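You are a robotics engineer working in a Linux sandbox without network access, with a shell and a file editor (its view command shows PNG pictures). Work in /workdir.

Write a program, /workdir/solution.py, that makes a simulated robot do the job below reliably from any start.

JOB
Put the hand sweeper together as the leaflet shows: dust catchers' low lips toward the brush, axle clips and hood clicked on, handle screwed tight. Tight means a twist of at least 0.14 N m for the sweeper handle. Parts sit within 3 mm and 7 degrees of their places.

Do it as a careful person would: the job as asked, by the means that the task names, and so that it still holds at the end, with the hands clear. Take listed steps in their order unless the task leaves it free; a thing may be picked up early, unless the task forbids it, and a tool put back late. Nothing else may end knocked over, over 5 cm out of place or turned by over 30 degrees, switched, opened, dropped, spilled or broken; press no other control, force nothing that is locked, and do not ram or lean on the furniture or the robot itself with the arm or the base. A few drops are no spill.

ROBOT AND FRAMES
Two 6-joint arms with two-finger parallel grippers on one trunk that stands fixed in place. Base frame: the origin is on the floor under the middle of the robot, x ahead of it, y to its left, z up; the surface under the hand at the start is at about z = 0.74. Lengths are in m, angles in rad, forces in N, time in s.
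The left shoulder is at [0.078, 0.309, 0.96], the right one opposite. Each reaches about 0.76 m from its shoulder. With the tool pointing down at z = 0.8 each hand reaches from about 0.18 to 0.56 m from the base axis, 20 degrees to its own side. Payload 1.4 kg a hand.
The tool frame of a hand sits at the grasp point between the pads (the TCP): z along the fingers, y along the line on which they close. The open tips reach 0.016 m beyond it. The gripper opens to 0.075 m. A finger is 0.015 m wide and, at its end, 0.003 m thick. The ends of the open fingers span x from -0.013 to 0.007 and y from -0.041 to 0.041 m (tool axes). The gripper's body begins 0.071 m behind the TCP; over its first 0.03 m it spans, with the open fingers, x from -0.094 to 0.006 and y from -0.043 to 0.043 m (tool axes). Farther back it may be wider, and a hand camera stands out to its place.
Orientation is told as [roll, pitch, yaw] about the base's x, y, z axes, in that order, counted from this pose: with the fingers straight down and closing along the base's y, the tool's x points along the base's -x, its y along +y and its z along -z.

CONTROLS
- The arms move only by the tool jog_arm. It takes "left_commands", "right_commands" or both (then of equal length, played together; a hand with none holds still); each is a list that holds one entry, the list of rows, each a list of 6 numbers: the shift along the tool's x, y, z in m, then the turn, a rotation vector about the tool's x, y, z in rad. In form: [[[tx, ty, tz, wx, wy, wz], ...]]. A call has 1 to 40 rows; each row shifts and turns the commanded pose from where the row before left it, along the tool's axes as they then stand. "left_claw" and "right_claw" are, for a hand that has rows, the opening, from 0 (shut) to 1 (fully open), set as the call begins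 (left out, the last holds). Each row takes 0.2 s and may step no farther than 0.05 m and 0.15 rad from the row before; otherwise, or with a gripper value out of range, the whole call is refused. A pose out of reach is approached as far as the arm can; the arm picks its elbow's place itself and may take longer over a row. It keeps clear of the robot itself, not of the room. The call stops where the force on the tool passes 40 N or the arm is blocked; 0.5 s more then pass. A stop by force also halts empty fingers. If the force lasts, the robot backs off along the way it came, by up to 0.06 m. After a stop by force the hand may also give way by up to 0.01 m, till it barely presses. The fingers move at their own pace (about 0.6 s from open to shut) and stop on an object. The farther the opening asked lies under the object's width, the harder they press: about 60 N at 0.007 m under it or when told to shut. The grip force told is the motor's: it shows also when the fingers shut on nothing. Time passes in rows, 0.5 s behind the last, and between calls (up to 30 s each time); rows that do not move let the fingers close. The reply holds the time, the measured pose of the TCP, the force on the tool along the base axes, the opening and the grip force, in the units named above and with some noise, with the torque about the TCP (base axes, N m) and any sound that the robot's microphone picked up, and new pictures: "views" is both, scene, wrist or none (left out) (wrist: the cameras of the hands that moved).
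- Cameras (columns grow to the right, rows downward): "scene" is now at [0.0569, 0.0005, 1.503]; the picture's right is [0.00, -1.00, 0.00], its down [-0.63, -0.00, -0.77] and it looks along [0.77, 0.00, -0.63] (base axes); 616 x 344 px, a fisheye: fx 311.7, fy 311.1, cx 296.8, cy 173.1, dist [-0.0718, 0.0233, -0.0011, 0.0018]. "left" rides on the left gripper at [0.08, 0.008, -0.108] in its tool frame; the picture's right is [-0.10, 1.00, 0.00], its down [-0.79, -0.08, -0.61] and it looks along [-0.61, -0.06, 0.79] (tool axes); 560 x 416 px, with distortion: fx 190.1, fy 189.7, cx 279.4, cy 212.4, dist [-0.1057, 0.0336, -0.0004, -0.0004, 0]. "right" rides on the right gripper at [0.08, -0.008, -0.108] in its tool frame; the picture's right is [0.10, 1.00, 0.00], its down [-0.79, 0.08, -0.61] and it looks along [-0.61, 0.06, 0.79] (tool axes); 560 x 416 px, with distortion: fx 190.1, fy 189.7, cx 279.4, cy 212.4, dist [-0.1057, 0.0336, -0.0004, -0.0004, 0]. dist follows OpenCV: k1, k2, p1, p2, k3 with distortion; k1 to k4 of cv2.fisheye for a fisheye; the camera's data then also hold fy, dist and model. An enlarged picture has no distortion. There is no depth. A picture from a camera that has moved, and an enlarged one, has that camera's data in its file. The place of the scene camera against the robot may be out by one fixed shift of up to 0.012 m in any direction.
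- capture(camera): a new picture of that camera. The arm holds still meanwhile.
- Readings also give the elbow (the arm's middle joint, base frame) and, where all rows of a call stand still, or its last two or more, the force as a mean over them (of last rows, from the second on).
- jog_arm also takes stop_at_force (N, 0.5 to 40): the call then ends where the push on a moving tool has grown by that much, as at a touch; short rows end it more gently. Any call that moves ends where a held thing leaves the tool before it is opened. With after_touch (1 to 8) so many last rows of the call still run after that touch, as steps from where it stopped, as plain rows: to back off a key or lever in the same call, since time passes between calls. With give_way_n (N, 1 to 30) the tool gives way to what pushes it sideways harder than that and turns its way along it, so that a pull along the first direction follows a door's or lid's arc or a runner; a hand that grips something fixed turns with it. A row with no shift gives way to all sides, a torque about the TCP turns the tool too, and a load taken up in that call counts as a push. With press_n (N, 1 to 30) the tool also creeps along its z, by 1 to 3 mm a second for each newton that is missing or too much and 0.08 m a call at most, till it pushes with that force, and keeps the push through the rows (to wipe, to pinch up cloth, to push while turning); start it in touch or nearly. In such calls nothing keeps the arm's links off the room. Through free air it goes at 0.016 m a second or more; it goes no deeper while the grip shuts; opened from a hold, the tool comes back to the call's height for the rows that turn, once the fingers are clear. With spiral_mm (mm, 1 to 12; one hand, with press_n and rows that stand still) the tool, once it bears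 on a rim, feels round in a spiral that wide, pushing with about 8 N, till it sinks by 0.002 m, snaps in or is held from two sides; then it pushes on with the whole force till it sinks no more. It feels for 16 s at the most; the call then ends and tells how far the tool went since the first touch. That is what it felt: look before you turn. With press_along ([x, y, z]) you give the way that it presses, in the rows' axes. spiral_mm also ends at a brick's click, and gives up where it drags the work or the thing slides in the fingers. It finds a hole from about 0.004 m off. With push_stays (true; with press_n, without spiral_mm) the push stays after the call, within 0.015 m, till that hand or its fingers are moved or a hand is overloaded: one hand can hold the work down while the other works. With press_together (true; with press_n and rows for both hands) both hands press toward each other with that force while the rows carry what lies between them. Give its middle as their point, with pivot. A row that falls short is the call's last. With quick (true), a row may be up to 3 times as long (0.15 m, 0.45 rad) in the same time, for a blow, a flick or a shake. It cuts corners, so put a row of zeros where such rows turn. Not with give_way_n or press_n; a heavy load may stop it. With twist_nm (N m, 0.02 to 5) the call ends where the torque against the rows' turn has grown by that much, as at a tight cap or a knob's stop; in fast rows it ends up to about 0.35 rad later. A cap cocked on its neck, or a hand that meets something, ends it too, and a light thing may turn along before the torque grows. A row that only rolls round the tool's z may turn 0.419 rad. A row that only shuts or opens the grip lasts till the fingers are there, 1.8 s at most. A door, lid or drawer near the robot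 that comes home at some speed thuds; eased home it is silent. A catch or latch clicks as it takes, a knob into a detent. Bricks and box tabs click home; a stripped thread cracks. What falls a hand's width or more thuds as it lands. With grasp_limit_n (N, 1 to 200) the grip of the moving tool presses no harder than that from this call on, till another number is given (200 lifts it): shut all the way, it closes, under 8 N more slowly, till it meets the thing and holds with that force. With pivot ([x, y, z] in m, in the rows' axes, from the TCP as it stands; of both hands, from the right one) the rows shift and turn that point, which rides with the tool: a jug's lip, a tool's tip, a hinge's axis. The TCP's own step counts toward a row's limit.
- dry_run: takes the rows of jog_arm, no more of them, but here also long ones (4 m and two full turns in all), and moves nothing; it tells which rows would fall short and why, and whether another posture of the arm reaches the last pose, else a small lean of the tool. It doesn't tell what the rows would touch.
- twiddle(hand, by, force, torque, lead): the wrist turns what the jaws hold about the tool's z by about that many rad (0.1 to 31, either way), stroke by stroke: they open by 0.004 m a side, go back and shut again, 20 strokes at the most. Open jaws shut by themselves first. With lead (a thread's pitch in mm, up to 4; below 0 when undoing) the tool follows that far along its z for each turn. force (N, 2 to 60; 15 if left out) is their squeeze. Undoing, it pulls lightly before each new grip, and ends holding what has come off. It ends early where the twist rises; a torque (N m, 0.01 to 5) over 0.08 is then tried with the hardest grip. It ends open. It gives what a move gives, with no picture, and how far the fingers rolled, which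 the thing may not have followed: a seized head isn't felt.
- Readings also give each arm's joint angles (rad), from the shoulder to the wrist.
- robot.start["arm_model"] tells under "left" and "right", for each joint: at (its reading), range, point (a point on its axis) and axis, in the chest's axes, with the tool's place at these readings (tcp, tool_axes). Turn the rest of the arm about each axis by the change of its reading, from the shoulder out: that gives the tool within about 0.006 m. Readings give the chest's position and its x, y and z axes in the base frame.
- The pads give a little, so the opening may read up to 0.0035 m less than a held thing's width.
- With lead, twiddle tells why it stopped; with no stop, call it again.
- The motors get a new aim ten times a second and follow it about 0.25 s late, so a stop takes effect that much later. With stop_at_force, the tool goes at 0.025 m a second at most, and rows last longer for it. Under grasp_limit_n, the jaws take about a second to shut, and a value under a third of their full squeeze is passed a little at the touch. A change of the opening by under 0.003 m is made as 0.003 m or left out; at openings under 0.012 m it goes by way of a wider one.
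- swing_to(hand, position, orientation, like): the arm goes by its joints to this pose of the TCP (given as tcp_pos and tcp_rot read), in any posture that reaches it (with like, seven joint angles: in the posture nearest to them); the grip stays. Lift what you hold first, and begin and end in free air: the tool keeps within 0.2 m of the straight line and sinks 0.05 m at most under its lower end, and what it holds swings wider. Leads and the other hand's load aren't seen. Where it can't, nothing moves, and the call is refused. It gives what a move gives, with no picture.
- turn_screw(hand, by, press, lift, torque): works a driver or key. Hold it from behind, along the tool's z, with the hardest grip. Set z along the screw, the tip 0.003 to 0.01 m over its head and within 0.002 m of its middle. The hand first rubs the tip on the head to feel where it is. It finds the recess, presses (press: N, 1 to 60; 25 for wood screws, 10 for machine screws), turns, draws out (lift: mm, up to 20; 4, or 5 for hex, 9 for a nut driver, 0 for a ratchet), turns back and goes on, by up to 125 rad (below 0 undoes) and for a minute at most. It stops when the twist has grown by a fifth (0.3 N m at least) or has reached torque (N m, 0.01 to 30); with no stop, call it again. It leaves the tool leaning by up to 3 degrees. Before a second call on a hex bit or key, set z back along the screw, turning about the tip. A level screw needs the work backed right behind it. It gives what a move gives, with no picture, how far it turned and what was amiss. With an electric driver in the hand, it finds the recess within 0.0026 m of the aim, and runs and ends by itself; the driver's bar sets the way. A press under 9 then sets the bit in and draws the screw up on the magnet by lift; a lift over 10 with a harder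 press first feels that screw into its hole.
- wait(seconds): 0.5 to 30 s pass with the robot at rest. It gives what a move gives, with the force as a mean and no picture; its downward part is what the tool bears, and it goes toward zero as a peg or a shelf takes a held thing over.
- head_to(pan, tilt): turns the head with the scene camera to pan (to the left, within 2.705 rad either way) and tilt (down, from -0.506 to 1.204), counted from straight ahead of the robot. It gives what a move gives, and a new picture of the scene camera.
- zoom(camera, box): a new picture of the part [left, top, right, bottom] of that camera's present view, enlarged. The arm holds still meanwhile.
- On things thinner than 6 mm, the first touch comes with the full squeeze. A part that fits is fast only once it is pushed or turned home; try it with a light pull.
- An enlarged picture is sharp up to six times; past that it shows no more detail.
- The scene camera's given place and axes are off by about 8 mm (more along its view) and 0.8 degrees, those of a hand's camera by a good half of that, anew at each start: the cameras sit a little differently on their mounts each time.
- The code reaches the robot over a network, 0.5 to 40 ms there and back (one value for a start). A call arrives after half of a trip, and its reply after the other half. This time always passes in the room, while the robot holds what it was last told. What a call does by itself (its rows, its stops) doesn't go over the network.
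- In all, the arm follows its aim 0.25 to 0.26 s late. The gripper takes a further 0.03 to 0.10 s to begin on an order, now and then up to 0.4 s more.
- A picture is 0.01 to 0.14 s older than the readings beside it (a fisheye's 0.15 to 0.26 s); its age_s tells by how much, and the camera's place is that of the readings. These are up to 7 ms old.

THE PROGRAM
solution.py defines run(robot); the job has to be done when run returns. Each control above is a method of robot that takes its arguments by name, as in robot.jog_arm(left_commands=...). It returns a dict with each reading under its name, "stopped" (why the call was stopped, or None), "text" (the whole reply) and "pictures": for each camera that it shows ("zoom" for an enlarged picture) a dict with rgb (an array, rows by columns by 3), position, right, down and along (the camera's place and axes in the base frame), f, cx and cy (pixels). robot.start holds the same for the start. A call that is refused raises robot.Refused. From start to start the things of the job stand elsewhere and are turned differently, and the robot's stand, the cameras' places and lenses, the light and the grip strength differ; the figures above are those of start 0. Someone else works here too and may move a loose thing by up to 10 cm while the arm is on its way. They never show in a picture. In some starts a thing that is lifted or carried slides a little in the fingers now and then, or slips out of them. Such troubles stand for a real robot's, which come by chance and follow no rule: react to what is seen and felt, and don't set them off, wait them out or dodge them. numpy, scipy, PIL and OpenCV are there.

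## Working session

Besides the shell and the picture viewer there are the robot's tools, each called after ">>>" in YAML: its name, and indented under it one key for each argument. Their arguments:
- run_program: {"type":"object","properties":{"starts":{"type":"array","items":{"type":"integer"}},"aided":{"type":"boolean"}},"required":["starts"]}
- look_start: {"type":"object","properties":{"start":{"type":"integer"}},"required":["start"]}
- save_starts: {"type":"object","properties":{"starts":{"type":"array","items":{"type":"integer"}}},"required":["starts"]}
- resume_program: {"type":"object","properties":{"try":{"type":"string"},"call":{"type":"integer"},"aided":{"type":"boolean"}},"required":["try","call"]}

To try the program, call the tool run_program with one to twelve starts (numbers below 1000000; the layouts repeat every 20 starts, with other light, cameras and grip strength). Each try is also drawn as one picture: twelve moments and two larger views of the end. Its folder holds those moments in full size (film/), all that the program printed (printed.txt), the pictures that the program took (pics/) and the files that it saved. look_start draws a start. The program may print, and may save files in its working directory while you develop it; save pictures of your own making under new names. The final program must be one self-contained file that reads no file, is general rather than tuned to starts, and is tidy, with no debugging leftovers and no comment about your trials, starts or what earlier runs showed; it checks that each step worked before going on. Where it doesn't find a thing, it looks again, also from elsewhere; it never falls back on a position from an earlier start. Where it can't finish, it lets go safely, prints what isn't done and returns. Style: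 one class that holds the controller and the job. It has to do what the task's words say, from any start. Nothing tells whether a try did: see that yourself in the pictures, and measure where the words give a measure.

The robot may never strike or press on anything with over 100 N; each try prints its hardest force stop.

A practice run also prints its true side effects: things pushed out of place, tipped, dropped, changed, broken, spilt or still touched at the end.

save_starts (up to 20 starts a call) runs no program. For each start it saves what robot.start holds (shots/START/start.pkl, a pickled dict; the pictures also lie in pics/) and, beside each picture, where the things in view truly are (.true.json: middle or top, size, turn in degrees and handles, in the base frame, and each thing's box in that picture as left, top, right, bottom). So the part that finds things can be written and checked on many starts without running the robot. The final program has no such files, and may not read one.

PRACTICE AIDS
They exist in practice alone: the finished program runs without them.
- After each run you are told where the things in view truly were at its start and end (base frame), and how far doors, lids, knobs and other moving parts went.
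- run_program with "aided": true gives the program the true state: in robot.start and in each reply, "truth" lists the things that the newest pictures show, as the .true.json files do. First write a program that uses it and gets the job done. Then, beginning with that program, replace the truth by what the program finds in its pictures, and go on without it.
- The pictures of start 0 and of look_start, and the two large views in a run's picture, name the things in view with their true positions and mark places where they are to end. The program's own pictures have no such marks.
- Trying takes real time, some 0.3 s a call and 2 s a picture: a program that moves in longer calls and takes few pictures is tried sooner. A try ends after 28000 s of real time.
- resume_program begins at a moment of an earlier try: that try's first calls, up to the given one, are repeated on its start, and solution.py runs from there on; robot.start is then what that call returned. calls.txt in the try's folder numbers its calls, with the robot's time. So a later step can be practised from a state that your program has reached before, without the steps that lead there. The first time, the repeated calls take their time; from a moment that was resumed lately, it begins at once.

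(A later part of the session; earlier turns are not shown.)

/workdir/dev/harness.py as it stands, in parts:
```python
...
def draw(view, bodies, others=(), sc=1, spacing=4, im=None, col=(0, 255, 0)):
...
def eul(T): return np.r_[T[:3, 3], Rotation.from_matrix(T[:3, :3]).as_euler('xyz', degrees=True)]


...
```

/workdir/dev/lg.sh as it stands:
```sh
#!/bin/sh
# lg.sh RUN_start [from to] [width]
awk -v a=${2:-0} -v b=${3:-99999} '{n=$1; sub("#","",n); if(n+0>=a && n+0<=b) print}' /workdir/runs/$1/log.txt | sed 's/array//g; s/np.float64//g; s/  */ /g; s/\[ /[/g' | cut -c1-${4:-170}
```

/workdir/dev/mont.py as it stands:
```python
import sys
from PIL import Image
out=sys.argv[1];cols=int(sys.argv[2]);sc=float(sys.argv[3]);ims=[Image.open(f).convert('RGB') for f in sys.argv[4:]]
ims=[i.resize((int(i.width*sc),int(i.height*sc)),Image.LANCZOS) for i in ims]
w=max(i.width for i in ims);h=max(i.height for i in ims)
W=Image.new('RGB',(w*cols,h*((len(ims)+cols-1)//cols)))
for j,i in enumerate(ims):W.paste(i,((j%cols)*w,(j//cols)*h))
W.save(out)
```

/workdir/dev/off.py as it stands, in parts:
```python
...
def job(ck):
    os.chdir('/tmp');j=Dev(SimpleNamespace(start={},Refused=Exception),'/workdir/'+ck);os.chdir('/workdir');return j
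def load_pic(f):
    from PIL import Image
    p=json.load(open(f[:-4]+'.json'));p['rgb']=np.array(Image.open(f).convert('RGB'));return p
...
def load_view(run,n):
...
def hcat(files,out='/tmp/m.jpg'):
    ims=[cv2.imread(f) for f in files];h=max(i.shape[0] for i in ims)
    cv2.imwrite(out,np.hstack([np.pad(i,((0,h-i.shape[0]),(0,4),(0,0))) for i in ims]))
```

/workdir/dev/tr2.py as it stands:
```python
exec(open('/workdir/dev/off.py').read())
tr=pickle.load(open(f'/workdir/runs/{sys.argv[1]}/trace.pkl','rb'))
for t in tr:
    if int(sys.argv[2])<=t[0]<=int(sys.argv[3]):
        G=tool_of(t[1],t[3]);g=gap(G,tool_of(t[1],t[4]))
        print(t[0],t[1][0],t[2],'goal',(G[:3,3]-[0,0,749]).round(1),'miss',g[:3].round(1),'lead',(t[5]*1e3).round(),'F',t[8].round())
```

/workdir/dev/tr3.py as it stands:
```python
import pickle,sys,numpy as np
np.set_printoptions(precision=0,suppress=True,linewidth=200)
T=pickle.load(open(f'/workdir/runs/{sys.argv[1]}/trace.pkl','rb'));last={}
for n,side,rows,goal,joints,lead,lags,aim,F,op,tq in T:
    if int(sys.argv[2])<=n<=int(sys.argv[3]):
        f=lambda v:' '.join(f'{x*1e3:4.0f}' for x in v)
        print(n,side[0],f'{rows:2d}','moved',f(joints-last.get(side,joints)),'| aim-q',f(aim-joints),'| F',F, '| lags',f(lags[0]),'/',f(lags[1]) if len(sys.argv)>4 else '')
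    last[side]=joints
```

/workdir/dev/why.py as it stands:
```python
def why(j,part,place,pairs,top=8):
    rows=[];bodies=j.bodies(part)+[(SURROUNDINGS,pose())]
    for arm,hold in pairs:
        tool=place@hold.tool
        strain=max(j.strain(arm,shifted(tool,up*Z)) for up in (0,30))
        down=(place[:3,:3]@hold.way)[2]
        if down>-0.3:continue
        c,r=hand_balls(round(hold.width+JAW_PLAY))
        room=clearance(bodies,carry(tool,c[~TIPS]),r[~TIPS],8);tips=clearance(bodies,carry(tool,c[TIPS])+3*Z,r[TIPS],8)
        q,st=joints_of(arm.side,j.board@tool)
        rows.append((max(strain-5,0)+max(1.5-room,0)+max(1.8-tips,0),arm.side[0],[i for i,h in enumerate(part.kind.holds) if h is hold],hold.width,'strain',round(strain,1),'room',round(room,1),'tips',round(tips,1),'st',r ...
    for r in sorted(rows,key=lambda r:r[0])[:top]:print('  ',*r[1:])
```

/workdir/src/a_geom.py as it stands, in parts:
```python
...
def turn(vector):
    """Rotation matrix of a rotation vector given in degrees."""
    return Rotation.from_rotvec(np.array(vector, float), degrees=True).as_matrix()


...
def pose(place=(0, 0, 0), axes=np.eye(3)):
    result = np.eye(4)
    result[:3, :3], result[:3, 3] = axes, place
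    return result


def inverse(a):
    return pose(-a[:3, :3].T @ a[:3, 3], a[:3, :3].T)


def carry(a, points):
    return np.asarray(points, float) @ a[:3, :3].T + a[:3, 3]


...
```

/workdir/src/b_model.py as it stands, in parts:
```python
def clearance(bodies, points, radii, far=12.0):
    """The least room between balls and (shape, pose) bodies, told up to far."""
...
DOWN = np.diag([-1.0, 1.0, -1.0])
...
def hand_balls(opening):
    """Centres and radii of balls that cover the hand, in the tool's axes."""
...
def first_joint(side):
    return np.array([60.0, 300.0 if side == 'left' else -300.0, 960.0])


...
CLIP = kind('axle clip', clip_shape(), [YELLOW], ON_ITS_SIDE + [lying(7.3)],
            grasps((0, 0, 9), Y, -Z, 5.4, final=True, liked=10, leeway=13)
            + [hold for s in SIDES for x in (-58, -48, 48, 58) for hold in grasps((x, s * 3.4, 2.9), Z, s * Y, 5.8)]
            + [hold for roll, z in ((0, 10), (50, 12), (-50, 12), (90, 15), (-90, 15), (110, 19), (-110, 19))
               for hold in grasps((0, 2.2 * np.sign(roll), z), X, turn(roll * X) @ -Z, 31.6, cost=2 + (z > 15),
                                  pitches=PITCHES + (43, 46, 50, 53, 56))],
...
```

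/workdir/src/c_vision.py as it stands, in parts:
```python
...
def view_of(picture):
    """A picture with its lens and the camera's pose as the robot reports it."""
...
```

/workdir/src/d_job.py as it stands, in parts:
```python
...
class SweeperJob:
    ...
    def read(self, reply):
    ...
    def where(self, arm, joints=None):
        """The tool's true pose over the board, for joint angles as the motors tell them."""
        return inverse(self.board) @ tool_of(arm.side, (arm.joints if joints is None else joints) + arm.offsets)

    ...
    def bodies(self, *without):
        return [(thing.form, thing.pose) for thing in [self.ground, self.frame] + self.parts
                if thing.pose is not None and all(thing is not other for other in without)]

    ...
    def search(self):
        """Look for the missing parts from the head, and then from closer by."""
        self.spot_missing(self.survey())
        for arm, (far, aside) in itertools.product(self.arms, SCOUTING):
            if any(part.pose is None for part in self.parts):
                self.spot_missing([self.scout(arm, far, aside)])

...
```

```bash
cd /workdir; cat > dev/st.py <<'E'
import re,glob,sys,collections
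import numpy as np
def nums(s):return [float(x) for x in re.findall(r'-?\d+\.?\d*',s)]
D=collections.defaultdict(list)
for pat in sys.argv[1:]:
  for f in sorted(glob.glob(f'/workdir/runs/{pat}*/log.txt')):
    pr=None
    for l in open(f):
        if ' PRESS from' in l:pr=nums(l.split('from')[1])[2]
        m=re.search(r'(SUNK|CAUGHT) (.*?) ([lr]) (\d+) from \[(.*?)\] to \[(.*?)\]',l)
        if m:
            z=nums(m[6])[2];k=m[2]
            if pr is not None:z=pr-(28 if 'clip' in k else 22)
            D[k,m[1]+('P' if pr is not None else '')].append(z);pr=None
for k in sorted(D):print(k,len(D[k]),' '.join(f'{x:g}' for x in np.round(sorted(D[k]),1)) if len(D[k])<60 else np.percentile(D[k],[0,5,25,50,75,90,95,100]).round(1))
E
python3 dev/st.py 044 037
```

```text
('axle clip', 'CAUGHT') 22 2.7 2.8 2.9 2.9 3 3.1 3.2 3.5 3.6 3.8 4.9 5.8 5.9 5.9 5.9 6 6.3 7.5 7.6 7.7 7.8 9.3
('axle clip', 'CAUGHTP') 1 1.7
('axle clip', 'SUNK') 1 -0.2
('axle clip', 'SUNKP') 44 -0.3 0.2 0.2 0.5 0.6 0.6 0.7 1 1 1 1.1 1.1 1.1 1.1 1.1 1.2 1.2 1.2 1.3 1.3 1.3 1.4 1.4 1.5 1.5 1.6 1.7 1.8 1.8 1.8 1.8 1.8 1.9 2 2 2 2 2 2.1 2.1 2.2 2.4 2.4 2.5
('brush comb', 'CAUGHT') 42 2.8 2.9 3.1 3.1 3.2 3.3 3.4 6.5 6.8 7.2 7.3 7.5 7.6 7.6 7.6 7.6 7.7 7.8 7.8 8 8.1 8.1 8.2 8.3 8.7 13.1 13.9 14.3 15.1 15.3 15.4 15.4 15.5 15.6 15.7 15.7 15.8 16 16 16.3 16.3 19.6
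('brush comb', 'SUNK') 40 -1.5 -0.8 -0.2 -0.1 -0 -0 -0 0.1 0.2 0.2 0.2 0.3 0.4 0.5 0.6 0.6 0.6 0.7 0.9 1.1 1.2 1.2 1.3 1.3 1.3 1.4 1.6 1.7 1.9 2.1 2.2 2.3 2.3 2.4 2.4 2.4 2.4 3.5 3.8 4.2
('brush roller', 'CAUGHT') 1 10.5
('brush roller', 'SUNK') 24 0.1 0.2 0.4 0.4 0.4 0.5 0.5 0.6 0.7 0.9 1 1 1 1 1 1.1 1.2 1.4 1.5 1.5 1.5 1.5 1.8 2.2
('dust catcher', 'CAUGHT') 31 2.8 3.4 3.6 3.7 3.9 4.2 5.7 22 22.8 24.6 25.7 26.5 27.3 27.5 27.5 27.8 28 28.3 28.3 28.7 28.8 28.8 29.7 29.7 29.9 30 30.3 30.3 35 39 39.4
('dust catcher', 'SUNK') 42 -0.7 -0.5 -0.1 -0 0.1 0.3 0.3 0.3 0.4 0.5 0.7 0.8 0.9 0.9 1 1 1.1 1.1 1.2 1.2 1.2 1.3 1.3 1.3 1.4 1.5 1.6 1.6 1.6 1.6 1.7 1.7 1.8 1.8 1.9 1.9 1.9 2 2.1 2.1 2.2 2.4
('handle', 'CAUGHT') 3 10.6 11.5 11.8
('handle', 'SUNK') 18 5.5 6 6.2 6.3 6.7 6.9 7 7.1 7.7 7.7 7.7 7.8 7.8 7.8 7.9 8.5 8.5 9.2
('hood', 'CAUGHT') 7 2.6 3.5 3.5 3.7 3.9 4.7 5.6
('hood', 'SUNKP') 19 -0.1 0.3 0.7 0.9 1.1 1.1 1.1 1.3 1.4 1.5 1.7 1.8 1.9 1.9 2 2.1 2.3 2.4 2.4
('wheel', 'CAUGHT') 3 19.5 19.9 20.7
('wheel', 'SUNK') 96 [2.1 2.6 3.6 4.2 4.8 5.3 5.5 5.9]
```

```bash
cd /workdir; dev/lg.sh 044_start28 170 212 190 | grep -v " look \| frame \| load " | head -50
```

```text
#172 t301 find axle clip [(0.91, 146), (0.78, 146), (0.79, 146), (0.9, 142), (0.76, 146)] [-37.09 -142.5 3.47 0.69 -0.12 -179.84]
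#174 t304 refit axle clip [(0.97, 160)] [-37.22 -142.47 3.74 0.78 -0.35 -179.85] by [-0.13 0.03 0.27 -0.1 0.24 -0.01]
#175 t307 GRIP miss [-0.32 1.01 -0.52 0. -0.18 0.1 ]
#178 t310 plan axle clip (0.0, 'left', 'put', ([39.81, 80.94, 28.1 , 0.01, 0.01, -179.94])) cpu 0.0
#190 t327 PRESS from [0.08 81.08 29.82 -0.1 -0.47 179.99]
 #191 jog_arm {'heard': 'snap'}
#192 t329 pressed [[4.0, -0.0, 14.0], [0.0, -0.0, 1.0]] [0.13 81.15 29.08 -0.09 -0.24 -179.92]
#192 t329 SUNK axle clip l 10 from [-0.7 0.3 19.1 0.1 -0. 0. ] to [0.1 0.1 1.1 0.1 0.2 0.1] push 3.5 [[0.1, 0.5, -1.5], [-0.9, 0.6, -0.6], [-1.0, 0.6, -0.1], [0.4, 0.4, 1.2], [0.7, 0.0, 3.8]
#192 t329 LET GO at [0.13 81.15 29.08 -0.09 -0.24 -179.92] F [0.2 -0.4 1.3]
#195 t333 == checkpoint axle clip
#195 t333 plan axle clip None cpu 0.3
#195 t333 SETBACK no axle clip is found within reach
#195 t333 == checkpoint recover
#200 t339 spotted [('axle clip', ([136.23, -112.67, 5.23, 96.44, -0.1 , 82.3 ]))]
#200 t339 plan axle clip (41.0, 'left', 'lay', ([-40. , -144. , 5.2, 96.5, 0. , 0. ])) cpu 11.2
#200 t339 PICK left axle clip [136.23 -112.67 5.23 96.44 -0.1 82.3 ] tool [0.13 -36.56 -7.78]
#203 t365 find axle clip [(0.44, 271), (0.31, 315), (0.3, 264), (0.46, 119), (0.41, 145), (0.36, 156), (0.47, 120), (0.43, 138), (0.42, 139), (0.43, 272), (0.31, 315)] None
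#203 t365 SETBACK the axle clip is not where it was
#203 t365 == checkpoint recover
#208 t378 spotted [('axle clip', ([136.31, -112.53, 5.2 , 96.45, -0.03, 82.2 ]))]
#208 t378 plan axle clip None cpu 0.2
#208 t378 SETBACK no axle clip is found within reach
#208 t378 == checkpoint recover
#211 t388 spotted [('axle clip', ([136.23, -112.67, 5.23, 96.44, -0.1 , 82.29]))]
#211 t388 plan axle clip None cpu 0.2
#211 t388 SETBACK no axle clip is found within reach
#211 t388 == checkpoint recover
```

```bash
cd /workdir; cat > /tmp/c.py <<'E'
exec(open('/workdir/dev/off.py').read());exec(open('/workdir/dev/why.py').read())
for ck in ('runs/044_start28/ck/195.pkl','runs/044_start28/ck/208.pkl','runs/044_start38/ck/220.pkl','runs/044_start38/ck/240.pkl'):
    j=job(ck);print(ck,eul(j.board),[np.degrees(a.offsets).round(1) for a in j.arms])
    for p in j.parts:
        if p.kind is CLIP and p.goal is None and p.pose is not None:
            print(eul(p.pose));why(j,p,p.pose,[(a,h) for a in j.arms for h in CLIP.holds],4)
E
python3 /tmp/c.py; dev/lg.sh 044_start38 168 260 170 | grep "PICK\|SETB\|find\|GRIP\|spotted\|plan"; python3 dev/mont.py /tmp/m.jpg 2 0.9 runs/044_start28/ov/0203.jpg runs/044_start38/ov/0176.jpg
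```

```text
runs/044_start28/ck/195.pkl [480.9  130.46 748.51  -0.32  -0.03  -1.81] [array([-0.9, -0.1, -0.1, -2.8, -2.6,  1.6]), array([-2.3,  1. , -1.8,  4.4, -2. , -0.4])]
runs/044_start28/ck/208.pkl [483.05 128.84 748.83  -0.33  -0.05  -1.85] [array([-1. , -0. , -1.3, -3.2, -3. ,  1.8]), array([-2.5,  1.1, -2. ,  4.6, -2.1, -0.3])]
runs/044_start38/ck/220.pkl [519.57 155.61 747.04  -0.11   0.31   1.01] [array([ 1.5,  0.4, -0.3,  1.2, -1. , -1.9]), array([ 2.2, -0.2,  0.1, -2.3, -2.5,  3.6])]
runs/044_start38/ck/240.pkl [518.46 155.88 747.82  -0.09   0.31   1.09] [array([ 1.6,  0.6, -0.5,  1.2, -1. , -1.9]), array([ 2.2,  0.3, -0.3, -1.6, -2.3,  4.2])]
#171 t253 plan axle clip (17.2, 'right', 'lay', ([-40., -144., 3., 0., 0., 180.])) cpu 7.3
#171 t253 plan axle clip (24.2, 'right', 'pass', ([-110.55, -153.18, 116.44, 74.36, -11.14, 168.61])) cpu 0.1
#171 t253 PICK right axle clip [85.89 -245.61 7.3 -0.04 -0.01 90.01] tool [0.01 -40.04 -0. ]
#174 t272 find axle clip [(0.9, 320), (0.89, 320), (0.9, 320), (0.89, 320)] [85.71 -245.13 7.54 -0.03 -0.09 90.2 ]
#178 t278 SETBACK the fingers do not get down to the axle clip
#180 t284 plan axle clip (17.2, 'right', 'lay', ([-40., -144., 3., 0., 0., 180.])) cpu 5.9
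#180 t284 plan axle clip (24.8, 'right', 'pass', ([-111.63, -154.3 , 117.09, 74.43, -11.11, 168.49])) cpu 0.1
#180 t284 PICK right axle clip [85.51 -245.12 7.76 -0.45 -0.13 90.29] tool [0.17 -40.45 0.18]
#182 t294 find axle clip [(0.91, 309), (0.9, 307), (0.91, 307), (0.9, 307)] [85.86 -245.23 7.52 -0.06 -0.06 90.14]
#185 t298 GRIP miss [1.5 0.01 -1. 0.29 0.13 -0.09]
#188 t302 plan axle clip (14.2, 'right', 'lay', ([-40., -144., 3., 0., 0., 180.])) cpu 6.4
#194 t322 plan axle clip (1.2, 'left', 'put', ([40.03, 80.97, 28.13, -0.01, -0.02, 179.94])) cpu 0.2
#194 t322 plan axle clip None cpu 0.1
#194 t322 PICK left axle clip [-40. -144. 3. 0. 0. 180.] tool [-0. -20. -0.]
#197 t332 find axle clip [(0.95, 140), (0.75, 150), (0.95, 140), (0.76, 151)] [-41.42 -145.03 3.62 -0.43 -0.04 179.85]
#200 t338 GRIP miss [-1.41 -0.93 -1. 0.07 -0.17 -0.24]
#203 t342 plan axle clip (0.6, 'left', 'put', ([40.03, 80.97, 28.13, -0.01, -0.02, 179.94])) cpu 0.0
#220 t365 plan axle clip None cpu 0.2
#220 t365 SETBACK no axle clip is found within reach
#225 t371 spotted [('axle clip', ([154.13, -193.22, 6.96, 109.65, -0.81, 101.96]))]
#225 t371 plan axle clip (35.1, 'right', 'pass', ([-112.94, -153.88, 117.05, 84.39, -25.21, 167.81])) cpu 5.7
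#225 t371 PICK right axle clip [154.13 -193.22 6.96 109.65 -0.81 101.96] tool [1.26 -50.35 10.99]
#228 t391 find axle clip [(0.94, 188), (0.42, 216), (0.95, 188), (0.38, 201)] [154.61 -192.92 6.38 107.19 -0.17 101.06]
#238 t402 SETBACK the fingers do not get down to the axle clip
#240 t408 plan axle clip None cpu 0.1
#240 t408 SETBACK no axle clip is found within reach
#243 t409 spotted [('axle clip', ([156.47, -192.5 , 8.7 , 123.53, -1.39, 100.72]))]
#243 t409 plan axle clip None cpu 0.1
#243 t409 SETBACK no axle clip is found within reach
#246 t419 spotted [('axle clip', ([156.24, -192.46, 8.84, 123.31, -1.38, 100.77]))]
#246 t419 plan axle clip None cpu 0.1
#246 t419 SETBACK no axle clip is found within reach
#249 t430 spotted [('axle clip', ([161.15, -191.77, 3.32, -26.35, -1.24, 100.48]))]
#249 t430 plan axle clip (29.9, 'right', 'lay', ([-40., -144., 3., 0., 0., 180.])) cpu 5.9
#249 t430 PICK right axle clip [161.15 -191.77 3.32 -26.35 -1.24 100.48] tool [1.79 -46.34 9.19]
#251 t449 find axle clip [(0.7, 266), (0.39, 256), (0.25, 325), (0.7, 116), (0.45, 170), (0.46, 170), (0.85, 117), (0.56, 195), (0.56, 194), (0.5, 198), (0.53, 192), (0.5
#251 t449 SETBACK the axle clip lies otherwise than it seemedTraceback (most recent call last):
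  File "/workdir/dev/mont.py", line 3, in <module>
    out=sys.argv[1];cols=int(sys.argv[2]);sc=float(sys.argv[3]);ims=[Image.open(f).convert('RGB') for f in sys.argv[4:]]
                                                                     ~~~~~~~~~~^^^
    fp = builtins.open(filename, "rb")
FileNotFoundError: [Errno 2] No such file or directory: 'runs/044_start28/ov/0203.jpg'
```

```bash
cd /workdir; ls runs/044_start28/ov | grep "020.*jpg" | tr '\n' ' '; ls runs/044_start38/ov | grep "02[2-5].*jpg"| tr '\n' ' '; dev/lg.sh 044_start28 200 203 200 | grep look; dev/lg.sh 044_start38 226 238 200 | grep "look\|refit"; python3 dev/tr2.py 044_start38 229 239; python3 dev/mont.py /tmp/m.jpg 2 0.9 runs/044_start28/ov/0202.jpg runs/044_start38/ov/0228.jpg runs/044_start38/ov/0235.jpg runs/044_start38/ov/0251.jpg
```

```text
0200.jpg 0202.jpg 0207.jpg 0208.jpg 0022.jpg 0024.jpg 0224.jpg 0225.jpg 0227.jpg 0230.jpg 0233.jpg 0236.jpg 0242.jpg 0243.jpg 0245.jpg 0246.jpg 0248.jpg 0249.jpg 0251.jpg #203 t365 look left [(0.08, 296), (0.08, 541), (0.16, 56), (0.85, 292)] at [138.5 -114.16 58.32] surprise [1.97 -3.53 5.59 -1.09 -1.13 -0.04]
#228 t391 look right [(0.0, 9), (0.83, 152)] at [157.56 -196.4 54.02] surprise [-3.05 -2.69 -3.13 -0.45 0.4 0.24]
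#231 t394 look right [(0.54, 60), (0.61, 63), (0.69, 63), (0.72, 130)] at [162.2 -192.08 43.13] surprise [-0.89 -0.13 -1.55 -0.31 0.03 -0.06]
#231 t394 refit axle clip [(0.9, 191)] [153.78 -192.81 6.61 107.22 0.21 100.14] by [-0.83 0.11 0.23 -0.38 -0.04 -0.92]
#234 t396 look right [(0.59, 64), (0.51, 60), (0.71, 66), (0.73, 130)] at [162.4 -193.18 43.24] surprise [-0.74 -0.58 -0.6 -0.13 -0.02 -0.14]
#234 t396 refit axle clip [(0.9, 191)] [153.53 -192.64 6.69 107.16 0.4 99.68] by [-0.25 0.16 0.08 -0.18 -0.09 -0.46]
#236 t398 look right [(0.53, 77), (0.66, 74), (0.69, 76)] at [163.05 -192.11 40.76] surprise [1.21 0.6 -2.56 -0.01 -0.02 -0.04]
#236 t398 refit axle clip [(0.87, 163)] [155.21 -191.51 4.82 107.06 0.47 99.08] by [1.67 1.13 -1.87 -0.05 -0.11 -0.59]
229 r 2 goal [687.3 -48.5  30.1] miss [ 2.  -0.2  7.2] lead [  8. -11.   8.  -8.  -6.  -5.] F [4. 1. 1.]
232 r 1 goal [686.9 -48.6  31. ] miss [ 2.9 -1.1  6.1] lead [  8. -11.   6.  -1.  -6.  -5.] F [2. 0. 1.]
235 r 1 goal [686.6 -48.2  30.6] miss [ 1.9 -1.4  5.5] lead [ 8. -9.  6. -5. -8. -5.] F [-6. -3.  2.]
237 r 7 goal [687.5 -48.1   6.5] miss [ 2.4 -0.5  5.8] lead [ 8. 14. -8. -7. -8. -5.] F [-3. -2.  2.]
238 r 5 goal [686.4 -48.1  30.4] miss [ 0.  -1.4 -5.6] lead [  8. -11.   6.   5.  -8.  -5.] F [ 4.  2. -1.]
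239 r 4 goal [654.7 -52.4  54.8] miss [ 0.6 -0.9 -3.9] lead [  8. -11.   6.  -7.  -8.  -5.] F [ 7.  2. -1.]Traceback (most recent call last):
  File "/workdir/dev/mont.py", line 3, in <module>
    out=sys.argv[1];cols=int(sys.argv[2]);sc=float(sys.argv[3]);ims=[Image.open(f).convert('RGB') for f in sys.argv[4:]]
                                                                     ~~~~~~~~~~^^^
    fp = builtins.open(filename, "rb")
FileNotFoundError: [Errno 2] No such file or directory: 'runs/044_start38/ov/0228.jpg'
```

```bash
cd /workdir; python3 dev/mont.py /tmp/m.jpg 2 0.9 runs/044_start28/ov/0202.jpg runs/044_start38/ov/0227.jpg runs/044_start38/ov/0236.jpg runs/044_start38/ov/0251.jpg
```

```text
(no output)
```

View /tmp/m.jpg

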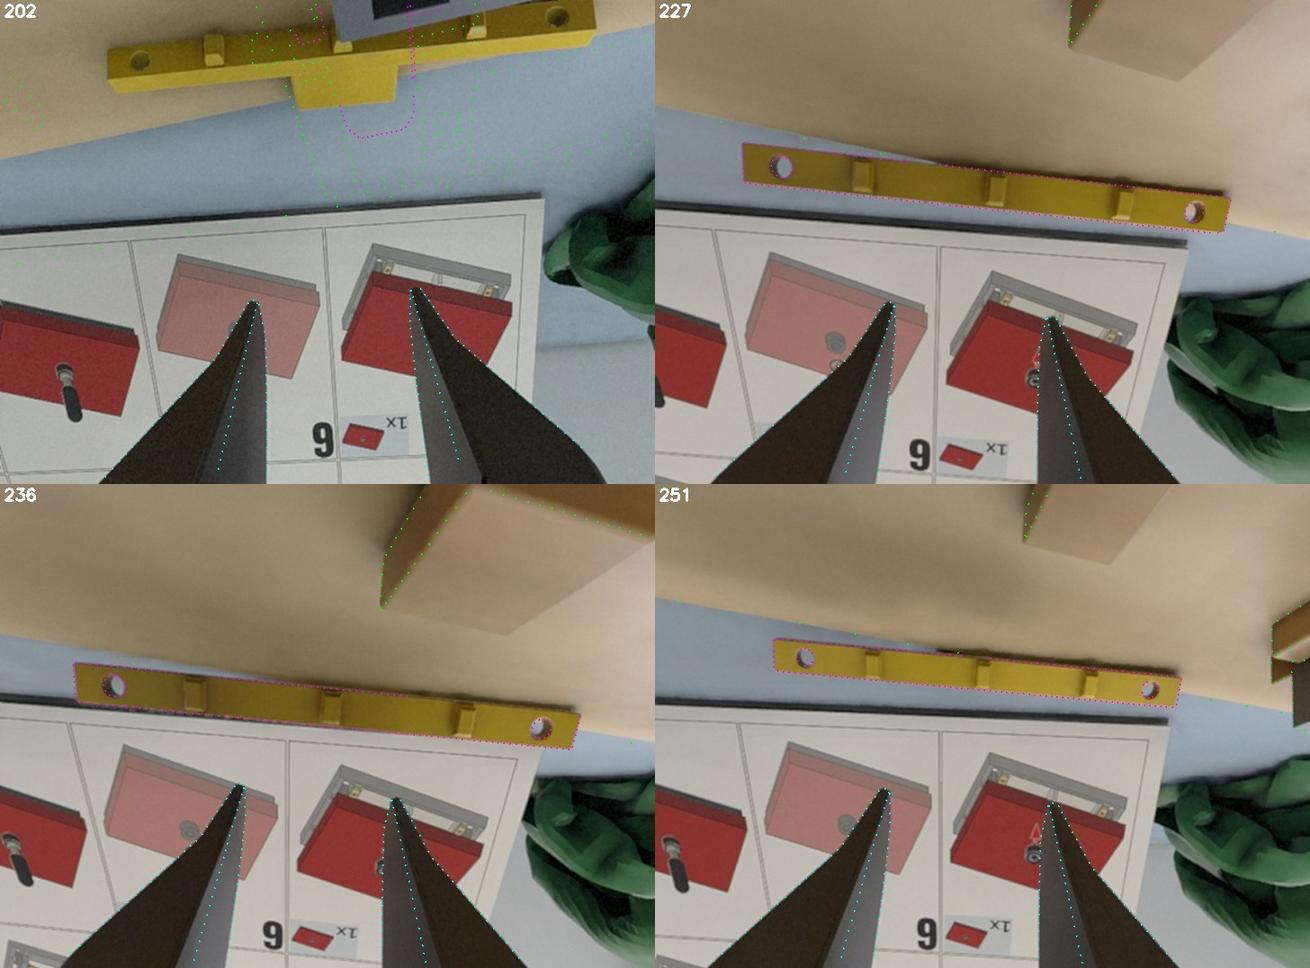

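```bash
cd /workdir; ls runs/044_start28/pics | tail -22 | tr '\n' ' '; sed -n '199,206p' runs/044_start28/calls.txt | cut -c1-150; python3 dev/tr2.py 044_start28 199 205; python3 dev/tr3.py 044_start28 199 205
```

```text
242_zoom.json 242_zoom.png 243_zoom.json 243_zoom.png 244_scene.json 244_scene.png 245_zoom.json 245_zoom.png 246_zoom.json 246_zoom.png 247_scene.json 247_scene.png 248_zoom.json 248_zoom.png 249_zoom.json 249_zoom.png 250_scene.json 250_scene.png 251_zoom.json 251_zoom.png 252_zoom.json 252_zoom.png 199 340.2 s zoom
200 341.7 s zoom
201 364.6 s jog_arm
202 364.7 s zoom
203 365.9 s capture
204 371.5 s jog_arm
205 376.7 s jog_arm
206 377.7 s head_to
201 l 24 goal [619.3  36.1  57.5] miss [-8.   2.6 -9.6] lead [-9. 14. -7.  5. -6.  6.] F [-2.  1.  0.]
204 l 4 goal [595.9  40.2  90.1] miss [-1.5 -1.2 -7.6] lead [ -9. -12.   4.  -6.   7.   6.] F [ 1. -1. -1.]
205 l 23 goal [207.  478.7 240.2] miss [ 0.1 -0.6 -2.6] lead [ 8. 12. -6.  3. -6. -4.] F [-1. -2. -3.]
201 l 24 moved -1209 1308 -1298 -578  202  983 | aim-q   -6   -2    0  -27   -9    4 | F [-2.  1.  0.] | lags   -9  -12   -7   -6   -6   -4 / 
204 l  4 moved  -13 -239  348 -143    5   14 | aim-q   -6  -18  -12   11    7    2 | F [ 1. -1. -1.] | lags   -9  -12   -6   -6   -6   -4 / 
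205 l 23 moved 1217 -1062  976  724 -197 -993 | aim-q   11    9  -15   10   -7   -6 | F [-1. -2. -3.] | lags   -9  -12   -6   -6   -6   -4 / 
```

```bash
cd /workdir; ls runs/044_start28/pics | grep "left.png\|right.png" | tail -3; cat > /tmp/c.py <<'E'
exec(open('/workdir/dev/off.py').read())
f=sorted(glob.glob('/workdir/runs/044_start28/pics/*_left.png'))[-1];n=int(os.path.basename(f)[:3])
z=f'/workdir/runs/044_start28/pics/{n-1:03d}_zoom.png'
for g in (z,f):
    d=json.load(open(g[:-4]+'.json'));print({k:v for k,v in d.items()})
v0=load_view('044_start28',202);v=view_of(load_pic(f));v.pose=v0.pose
im=draw(v,v0.bodies,v0.hidden_by,sc=1.5,spacing=5);cv2.imwrite('/tmp/a.jpg',im)
cv2.imwrite('/tmp/b.jpg',cv2.imread(z));hcat(['/tmp/a.jpg','/tmp/b.jpg'])
E
python3 /tmp/c.py
```

```text
013_right.png
017_left.png
235_left.png
{'position': [0.4876, 0.0594, 0.8445], 'right': [0.2344, 0.9632, 0.1317], 'down': [0.3124, -0.203, 0.928], 'along': [0.9206, -0.1763, -0.3485], 'f': 407.2, 'cx': 278.1, 'cy': 306.4, 'age_s': 0.023}
{'position': [0.4931, 0.0563, 0.8474], 'right': [0.2291, 0.9665, 0.1165], 'down': [0.2784, -0.1797, 0.9435], 'along': [0.9327, -0.1838, -0.3102], 'f': 190.1, 'cx': 279.4, 'cy': 212.4, 'fy': 189.7, 'dist': [-0.1057, 0.0336, -0.0004, -0.0004, 0], 'model': 'radial', 'age_s': 0.028}
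```

View /tmp/m.jpg

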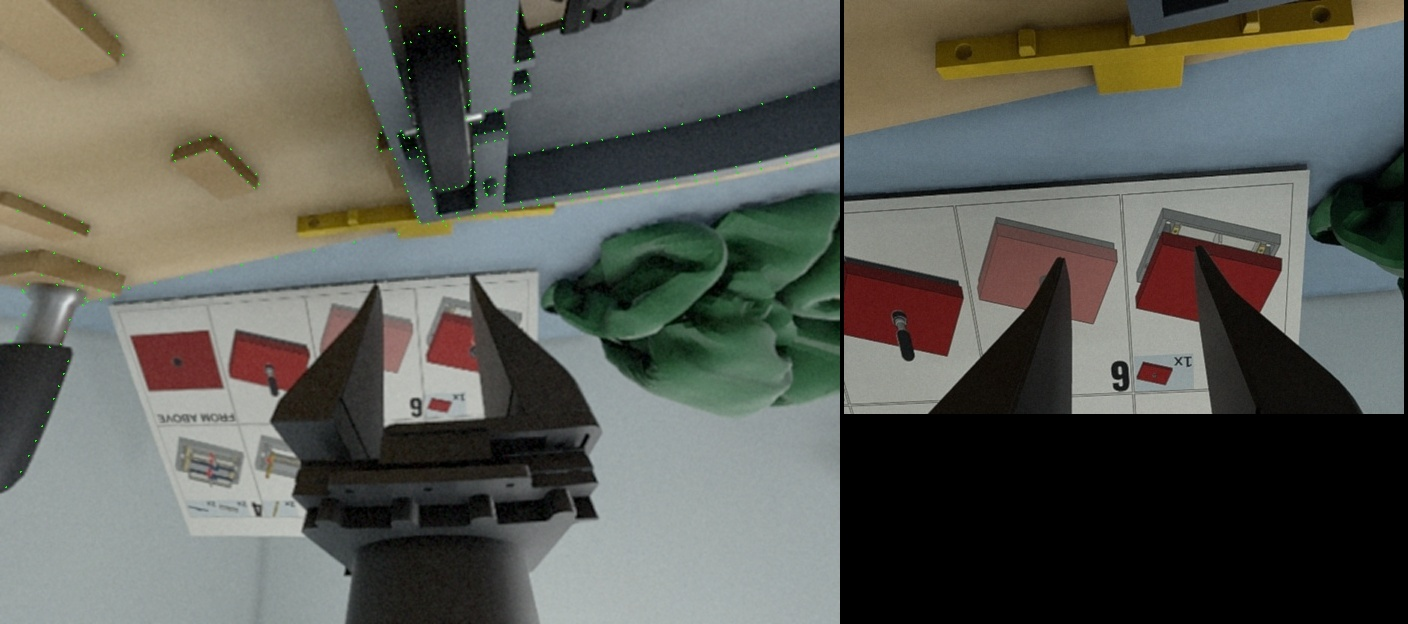

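```bash
cd /workdir; python3 dev/tr2.py 044_start38 172 186; echo; dev/lg.sh 044_start22 143 166 170 | grep "PICK\|SETB\|find\|GRIP\|TEXT\|look"; python3 dev/tr2.py 044_start22 146 156;  grep -c "leant" runs/0[234]*/log.txt | grep -v ":0"
```

```text
172 l 22 goal [236. 481. 242.] miss [ 0.2 -1.4 -1.8] lead [  9.  15. -10.   7.   6.   7.] F [-2. -2. -2.]
173 r 17 goal [ 600.2 -104.    72.8] miss [0.9 0.2 2.3] lead [ 8.  9. -7. -6. -6. -5.] F [ 0. -0. -0.]
175 r 2 goal [ 602.2 -102.2   51.7] miss [1.3 0.5 3.8] lead [ 8.  9.  8. -8.  4. -5.] F [1. 1. 2.]
177 r 7 goal [ 601.9 -102.2   27. ] miss [1.  0.4 3.3] lead [  8.  10.   8. -10.  -4.  -1.] F [ 1. -0.  1.]
178 r 5 goal [ 602.  -102.2   51.1] miss [-1.7 -1.1 -6. ] lead [  7. -11.  -5.   5.  -4.  -1.] F [ 0. -0. -2.]
179 r 4 goal [ 576.8 -101.5   82.2] miss [ 1.  -1.  -3.4] lead [  8. -11.   8.   5.  -6.  -5.] F [ 5.  2. -1.]
180 r 17 goal [ 255.  -342.3  239.4] miss [-0.7 -0.3 -0.6] lead [ -9. -11.  -5.   5.   6.   5.] F [ 2.  1. -1.]
181 r 17 goal [ 583.9 -101.8   61.3] miss [-0.3 -2.6  0.5] lead [  8.  10.  -5. -10.  -5.  -5.] F [-1. -2.  1.]
183 r 2 goal [ 580.8 -101.7   39. ] miss [ 1.2 -2.2  1.7] lead [ 8. 11.  8. -9. -6. -5.] F [ 0. -1.  1.]
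185 r 6 goal [ 598.5 -102.6   23.3] miss [-1.8  0.  -0.2] lead [-9. 13. -7.  6.  6.  6.] F [-5. -2.  0.]
186 r 3 goal [ 598.5 -102.6   23.3] miss [-1.3 -0.4 -0.2] lead [-9. 13. -7.  6.  6.  6.] F [-4. -1.  1.]

#143 t229 look left [(0.91, 858)] at [36.71 4.61 61.61] surprise [-0.4 0.17 -1.72 -0.04 0.07 -0.05]
#143 t229 PICK right axle clip [50.62 -215.92 6.66 -58.6 0.43 65.47] tool [42.09 -39. 35.59]
#146 t247 look right [(0.91, 535)] at [31.75 -278.43 121.01] surprise [-2.59 -2.68 -0.41 -0.28 0.01 -0.2 ]
#146 t247 find axle clip [(1.0, 99), (0.43, 109), (0.32, 103), (0.99, 99), (0.4, 105)] [51.91 -217.43 4.8 -58.11 0.31 65.65]
#148 t251 look right [(0.85, 363)] at [38.09 -276.87 37.68] surprise [1.17 -0.32 -1.08 0.05 -0.19 -0.09]
#150 t253 look right [(0.85, 356)] at [40.33 -278.46 37.36] surprise [0.06 -1.16 -0.89 -0.06 0.02 -0.04]
#152 t255 look right [(0.83, 341)] at [41.36 -278.42 36.57] surprise [0.37 -0.28 -0.51 -0.09 -0.08 -0.05]
 #153 jog_arm TEXT ['the right forearm leant on something, up to 7 N']
 #154 jog_arm TEXT ['the right forearm leant on something, up to 4 N']
#154 t259 SETBACK the fingers do not get down to the axle clip
#156 t265 PICK left axle clip [52.05 -217.53 4.42 -58.22 -0.07 65.74] tool [0.1 -38.22 -24.32]
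#158 t287 look left [(0.89, 266)] at [30.74 -209.8 69.86] surprise [-0.91 0.79 -2.14 0.27 0.15 -0.45]
#158 t287 find axle clip [(0.83, 170), (0.49, 226), (0.84, 168), (0.46, 227)] [51.75 -216.27 4.05 -55.53 -0.34 66.3 ]
#160 t290 look left [(0.87, 243)] at [30.22 -211.13 50.33] surprise [-0.61 -0.23 0.04 -0.02 0.04 0.13]
#161 t292 GRIP miss [-0.16 -3.8 -1.47 0.28 -0.26 -0.04]
#164 t295 look left [(0.86, 259)] at [29.74 -209.91 49.62] surprise [-0.47 0.85 -1.99 -0.01 0.15 0.14]
#166 t308 look left [(0.71, 330)] at [-75.87 104.83 59.41] surprise [4.51 -1.69 2.22 -0.09 -0.93 0.45]
147 r 7 goal [ 561.9 -126.6   35.5] miss [-2.1 -0.2  1.7] lead [ -6.  13. -10.  -4.   6.   5.] F [-3.  1.  1.]
149 r 1 goal [ 561.9 -126.6   35.5] miss [ 0.8 -0.8  1.8] lead [-8. 11. -3. -6.  6.  5.] F [-1.  0.  0.]
151 r 1 goal [ 561.9 -126.1   35.8] miss [ 1.2 -1.6  0.7] lead [-4.  9. -2. -6.  5.  5.] F [ 2. -1.  1.]
153 r 6 goal [ 554.4 -120.4   15.9] miss [12.4 -1.7 11.7] lead [  8. -10.   8.  -6.  -3.  -5.] F [-3. -0.  1.]
154 r 5 goal [ 561.9 -125.9   36. ] miss [-0.8  0.5 -1.3] lead [ -9.  -4. -10.   5.   3.   5.] F [-1. -0.  1.]
155 r 4 goal [ 556.4 -158.9   58.5] miss [2.4 1.5 0.1] lead [ -9. -10. -10.   5.   6.   5.] F [ 6.  1. -2.]
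156 r 19 goal [ 256.4 -351.   236.8] miss [ 0.2 -0.2 -0.9] lead [ -9. -10.   8.   5.  -6.  -5.] F [ 2. -1.  1.]
runs/044_start22/log.txt:2
```

```bash
cd /workdir; cat > /tmp/c.py <<'E'
exec(open('/workdir/dev/off.py').read())
j=job('runs/044_start22/ck/154.pkl');a=j.right
tr=pickle.load(open('runs/044_start22/trace.pkl','rb'))
for t in tr:
    if t[0] in (151,153):
        q=t[4];T=j.where(a,q);c,r=hand_balls(19)
        B=j.bodies(next(p for p in j.parts if p.kind is CLIP and abs(p.pose[0,3]-52)<5))
        cl=np.array([clearance(B,carry(T,c[i:i+1]),r[i:i+1],40) for i in range(len(c))])
        print(t[0],q.round(2),eul(T@pose(axes=DOWN)))
        for i in np.argsort(cl)[:40:6]:print('  ',c[i].round(),r[i].round(1),cl[i].round(1),carry(T,c[i]).round())
        print('cam',[(c[i].round().tolist(),cl[i].round(1),carry(T,c[i]).round().tolist()) for i in range(0,10,3)])
        A=np.degrees(q+a.offsets);links = ((first_joint('right'), Z), (20 * X, Y), (264 * Z, Y), (252.2 * Z, Y), (74 * Z, -X), (166.1 * Z, -Z));M=inverse(j.board)
        for (o,ax),an in zip(links,A):M=M@pose(o,turn(ax*an));print('   joint',M[:3,3].round())
E
python3 /tmp/c.py; ls runs/044_start22/film | head -20
```

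```text
151 [0.11 1.42 0.22 1.4  0.94 0.71] [  40.9  -278.26   36.84   42.2   -39.54   35.85]
   [ -44.    0. -125.] 44.0 -2.2 [  70. -361.  137.]
   [-72. -23. -95.] 11.0 11.5 [ 105. -331.  125.]
   [  6. -13.   8.] 0.0 17.8 [  47. -279.   21.]
   [-44. -23. -95.] 11.0 19.1 [  87. -345.  107.]
   [  6. -16.  -5.] 0.0 20.3 [  49. -291.   27.]
   [  6. -10.   0.] 0.0 21.3 [  44. -285.   28.]
   [  6. -17. -11.] 0.4 22.8 [  50. -296.   30.]
cam [([86.0, -14.0, -116.0], np.float64(26.7), [-1.0, -417.0, 41.0]), ([86.0, 14.0, -116.0], np.float64(40.0), [-22.0, -407.0, 56.0]), ([30.0, 0.0, -122.0], np.float64(40.0), [24.0, -392.0, 87.0]), ([75.0, 0.0, -122.0], np.float64(40.0), [-5.0, -412.0, 59.0])]
   joint [-468. -448.  206.]
   joint [-448. -446.  206.]
   joint [-189. -420.  249.]
   joint [  62. -395.  234.]
   joint [  71. -394.  160.]
   joint [  69. -258.   65.]
153 [0.12 1.35 0.4  1.23 0.94 0.68] [  44.55 -272.77   28.17   40.65  -41.57   36.39]
   [ -44.    0. -125.] 44.0 -1.0 [  69. -356.  129.]
   [  6. -12.  14.] 0.0 9.9 [  51. -268.   10.]
   [  6. -13.   8.] 0.0 12.8 [  51. -274.   13.]
   [  2. -10.  14.] 0.0 14.5 [  51. -265.   15.]
   [  86.  -14. -116.] 15.0 15.2 [   2. -411.   30.]
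   [  6. -10.  -5.] 0.0 16.5 [  48. -283.   22.]
   [  2. -10.   8.] 0.0 17.8 [  51. -270.   18.]
cam [([86.0, -14.0, -116.0], np.float64(15.2), [2.0, -411.0, 30.0]), ([86.0, 14.0, -116.0], np.float64(28.8), [-21.0, -401.0, 44.0]), ([30.0, 0.0, -122.0], np.float64(40.0), [24.0, -386.0, 78.0]), ([75.0, 0.0, -122.0], np.float64(35.7), [-3.0, -406.0, 48.0])]
   joint [-468. -448.  206.]
   joint [-448. -446.  206.]
   joint [-193. -418.  267.]
   joint [  55. -391.  225.]
   joint [  68. -390.  152.]
   joint [  71. -253.   58.]
00_0s.png
01_60s.png
02_84s.png
03_127s.png
04_180s.png
05_226s.png
06_347s.png
07_432s.png
08_601s.png
09_826s.png
10_925s.png
11_1048s.png
```

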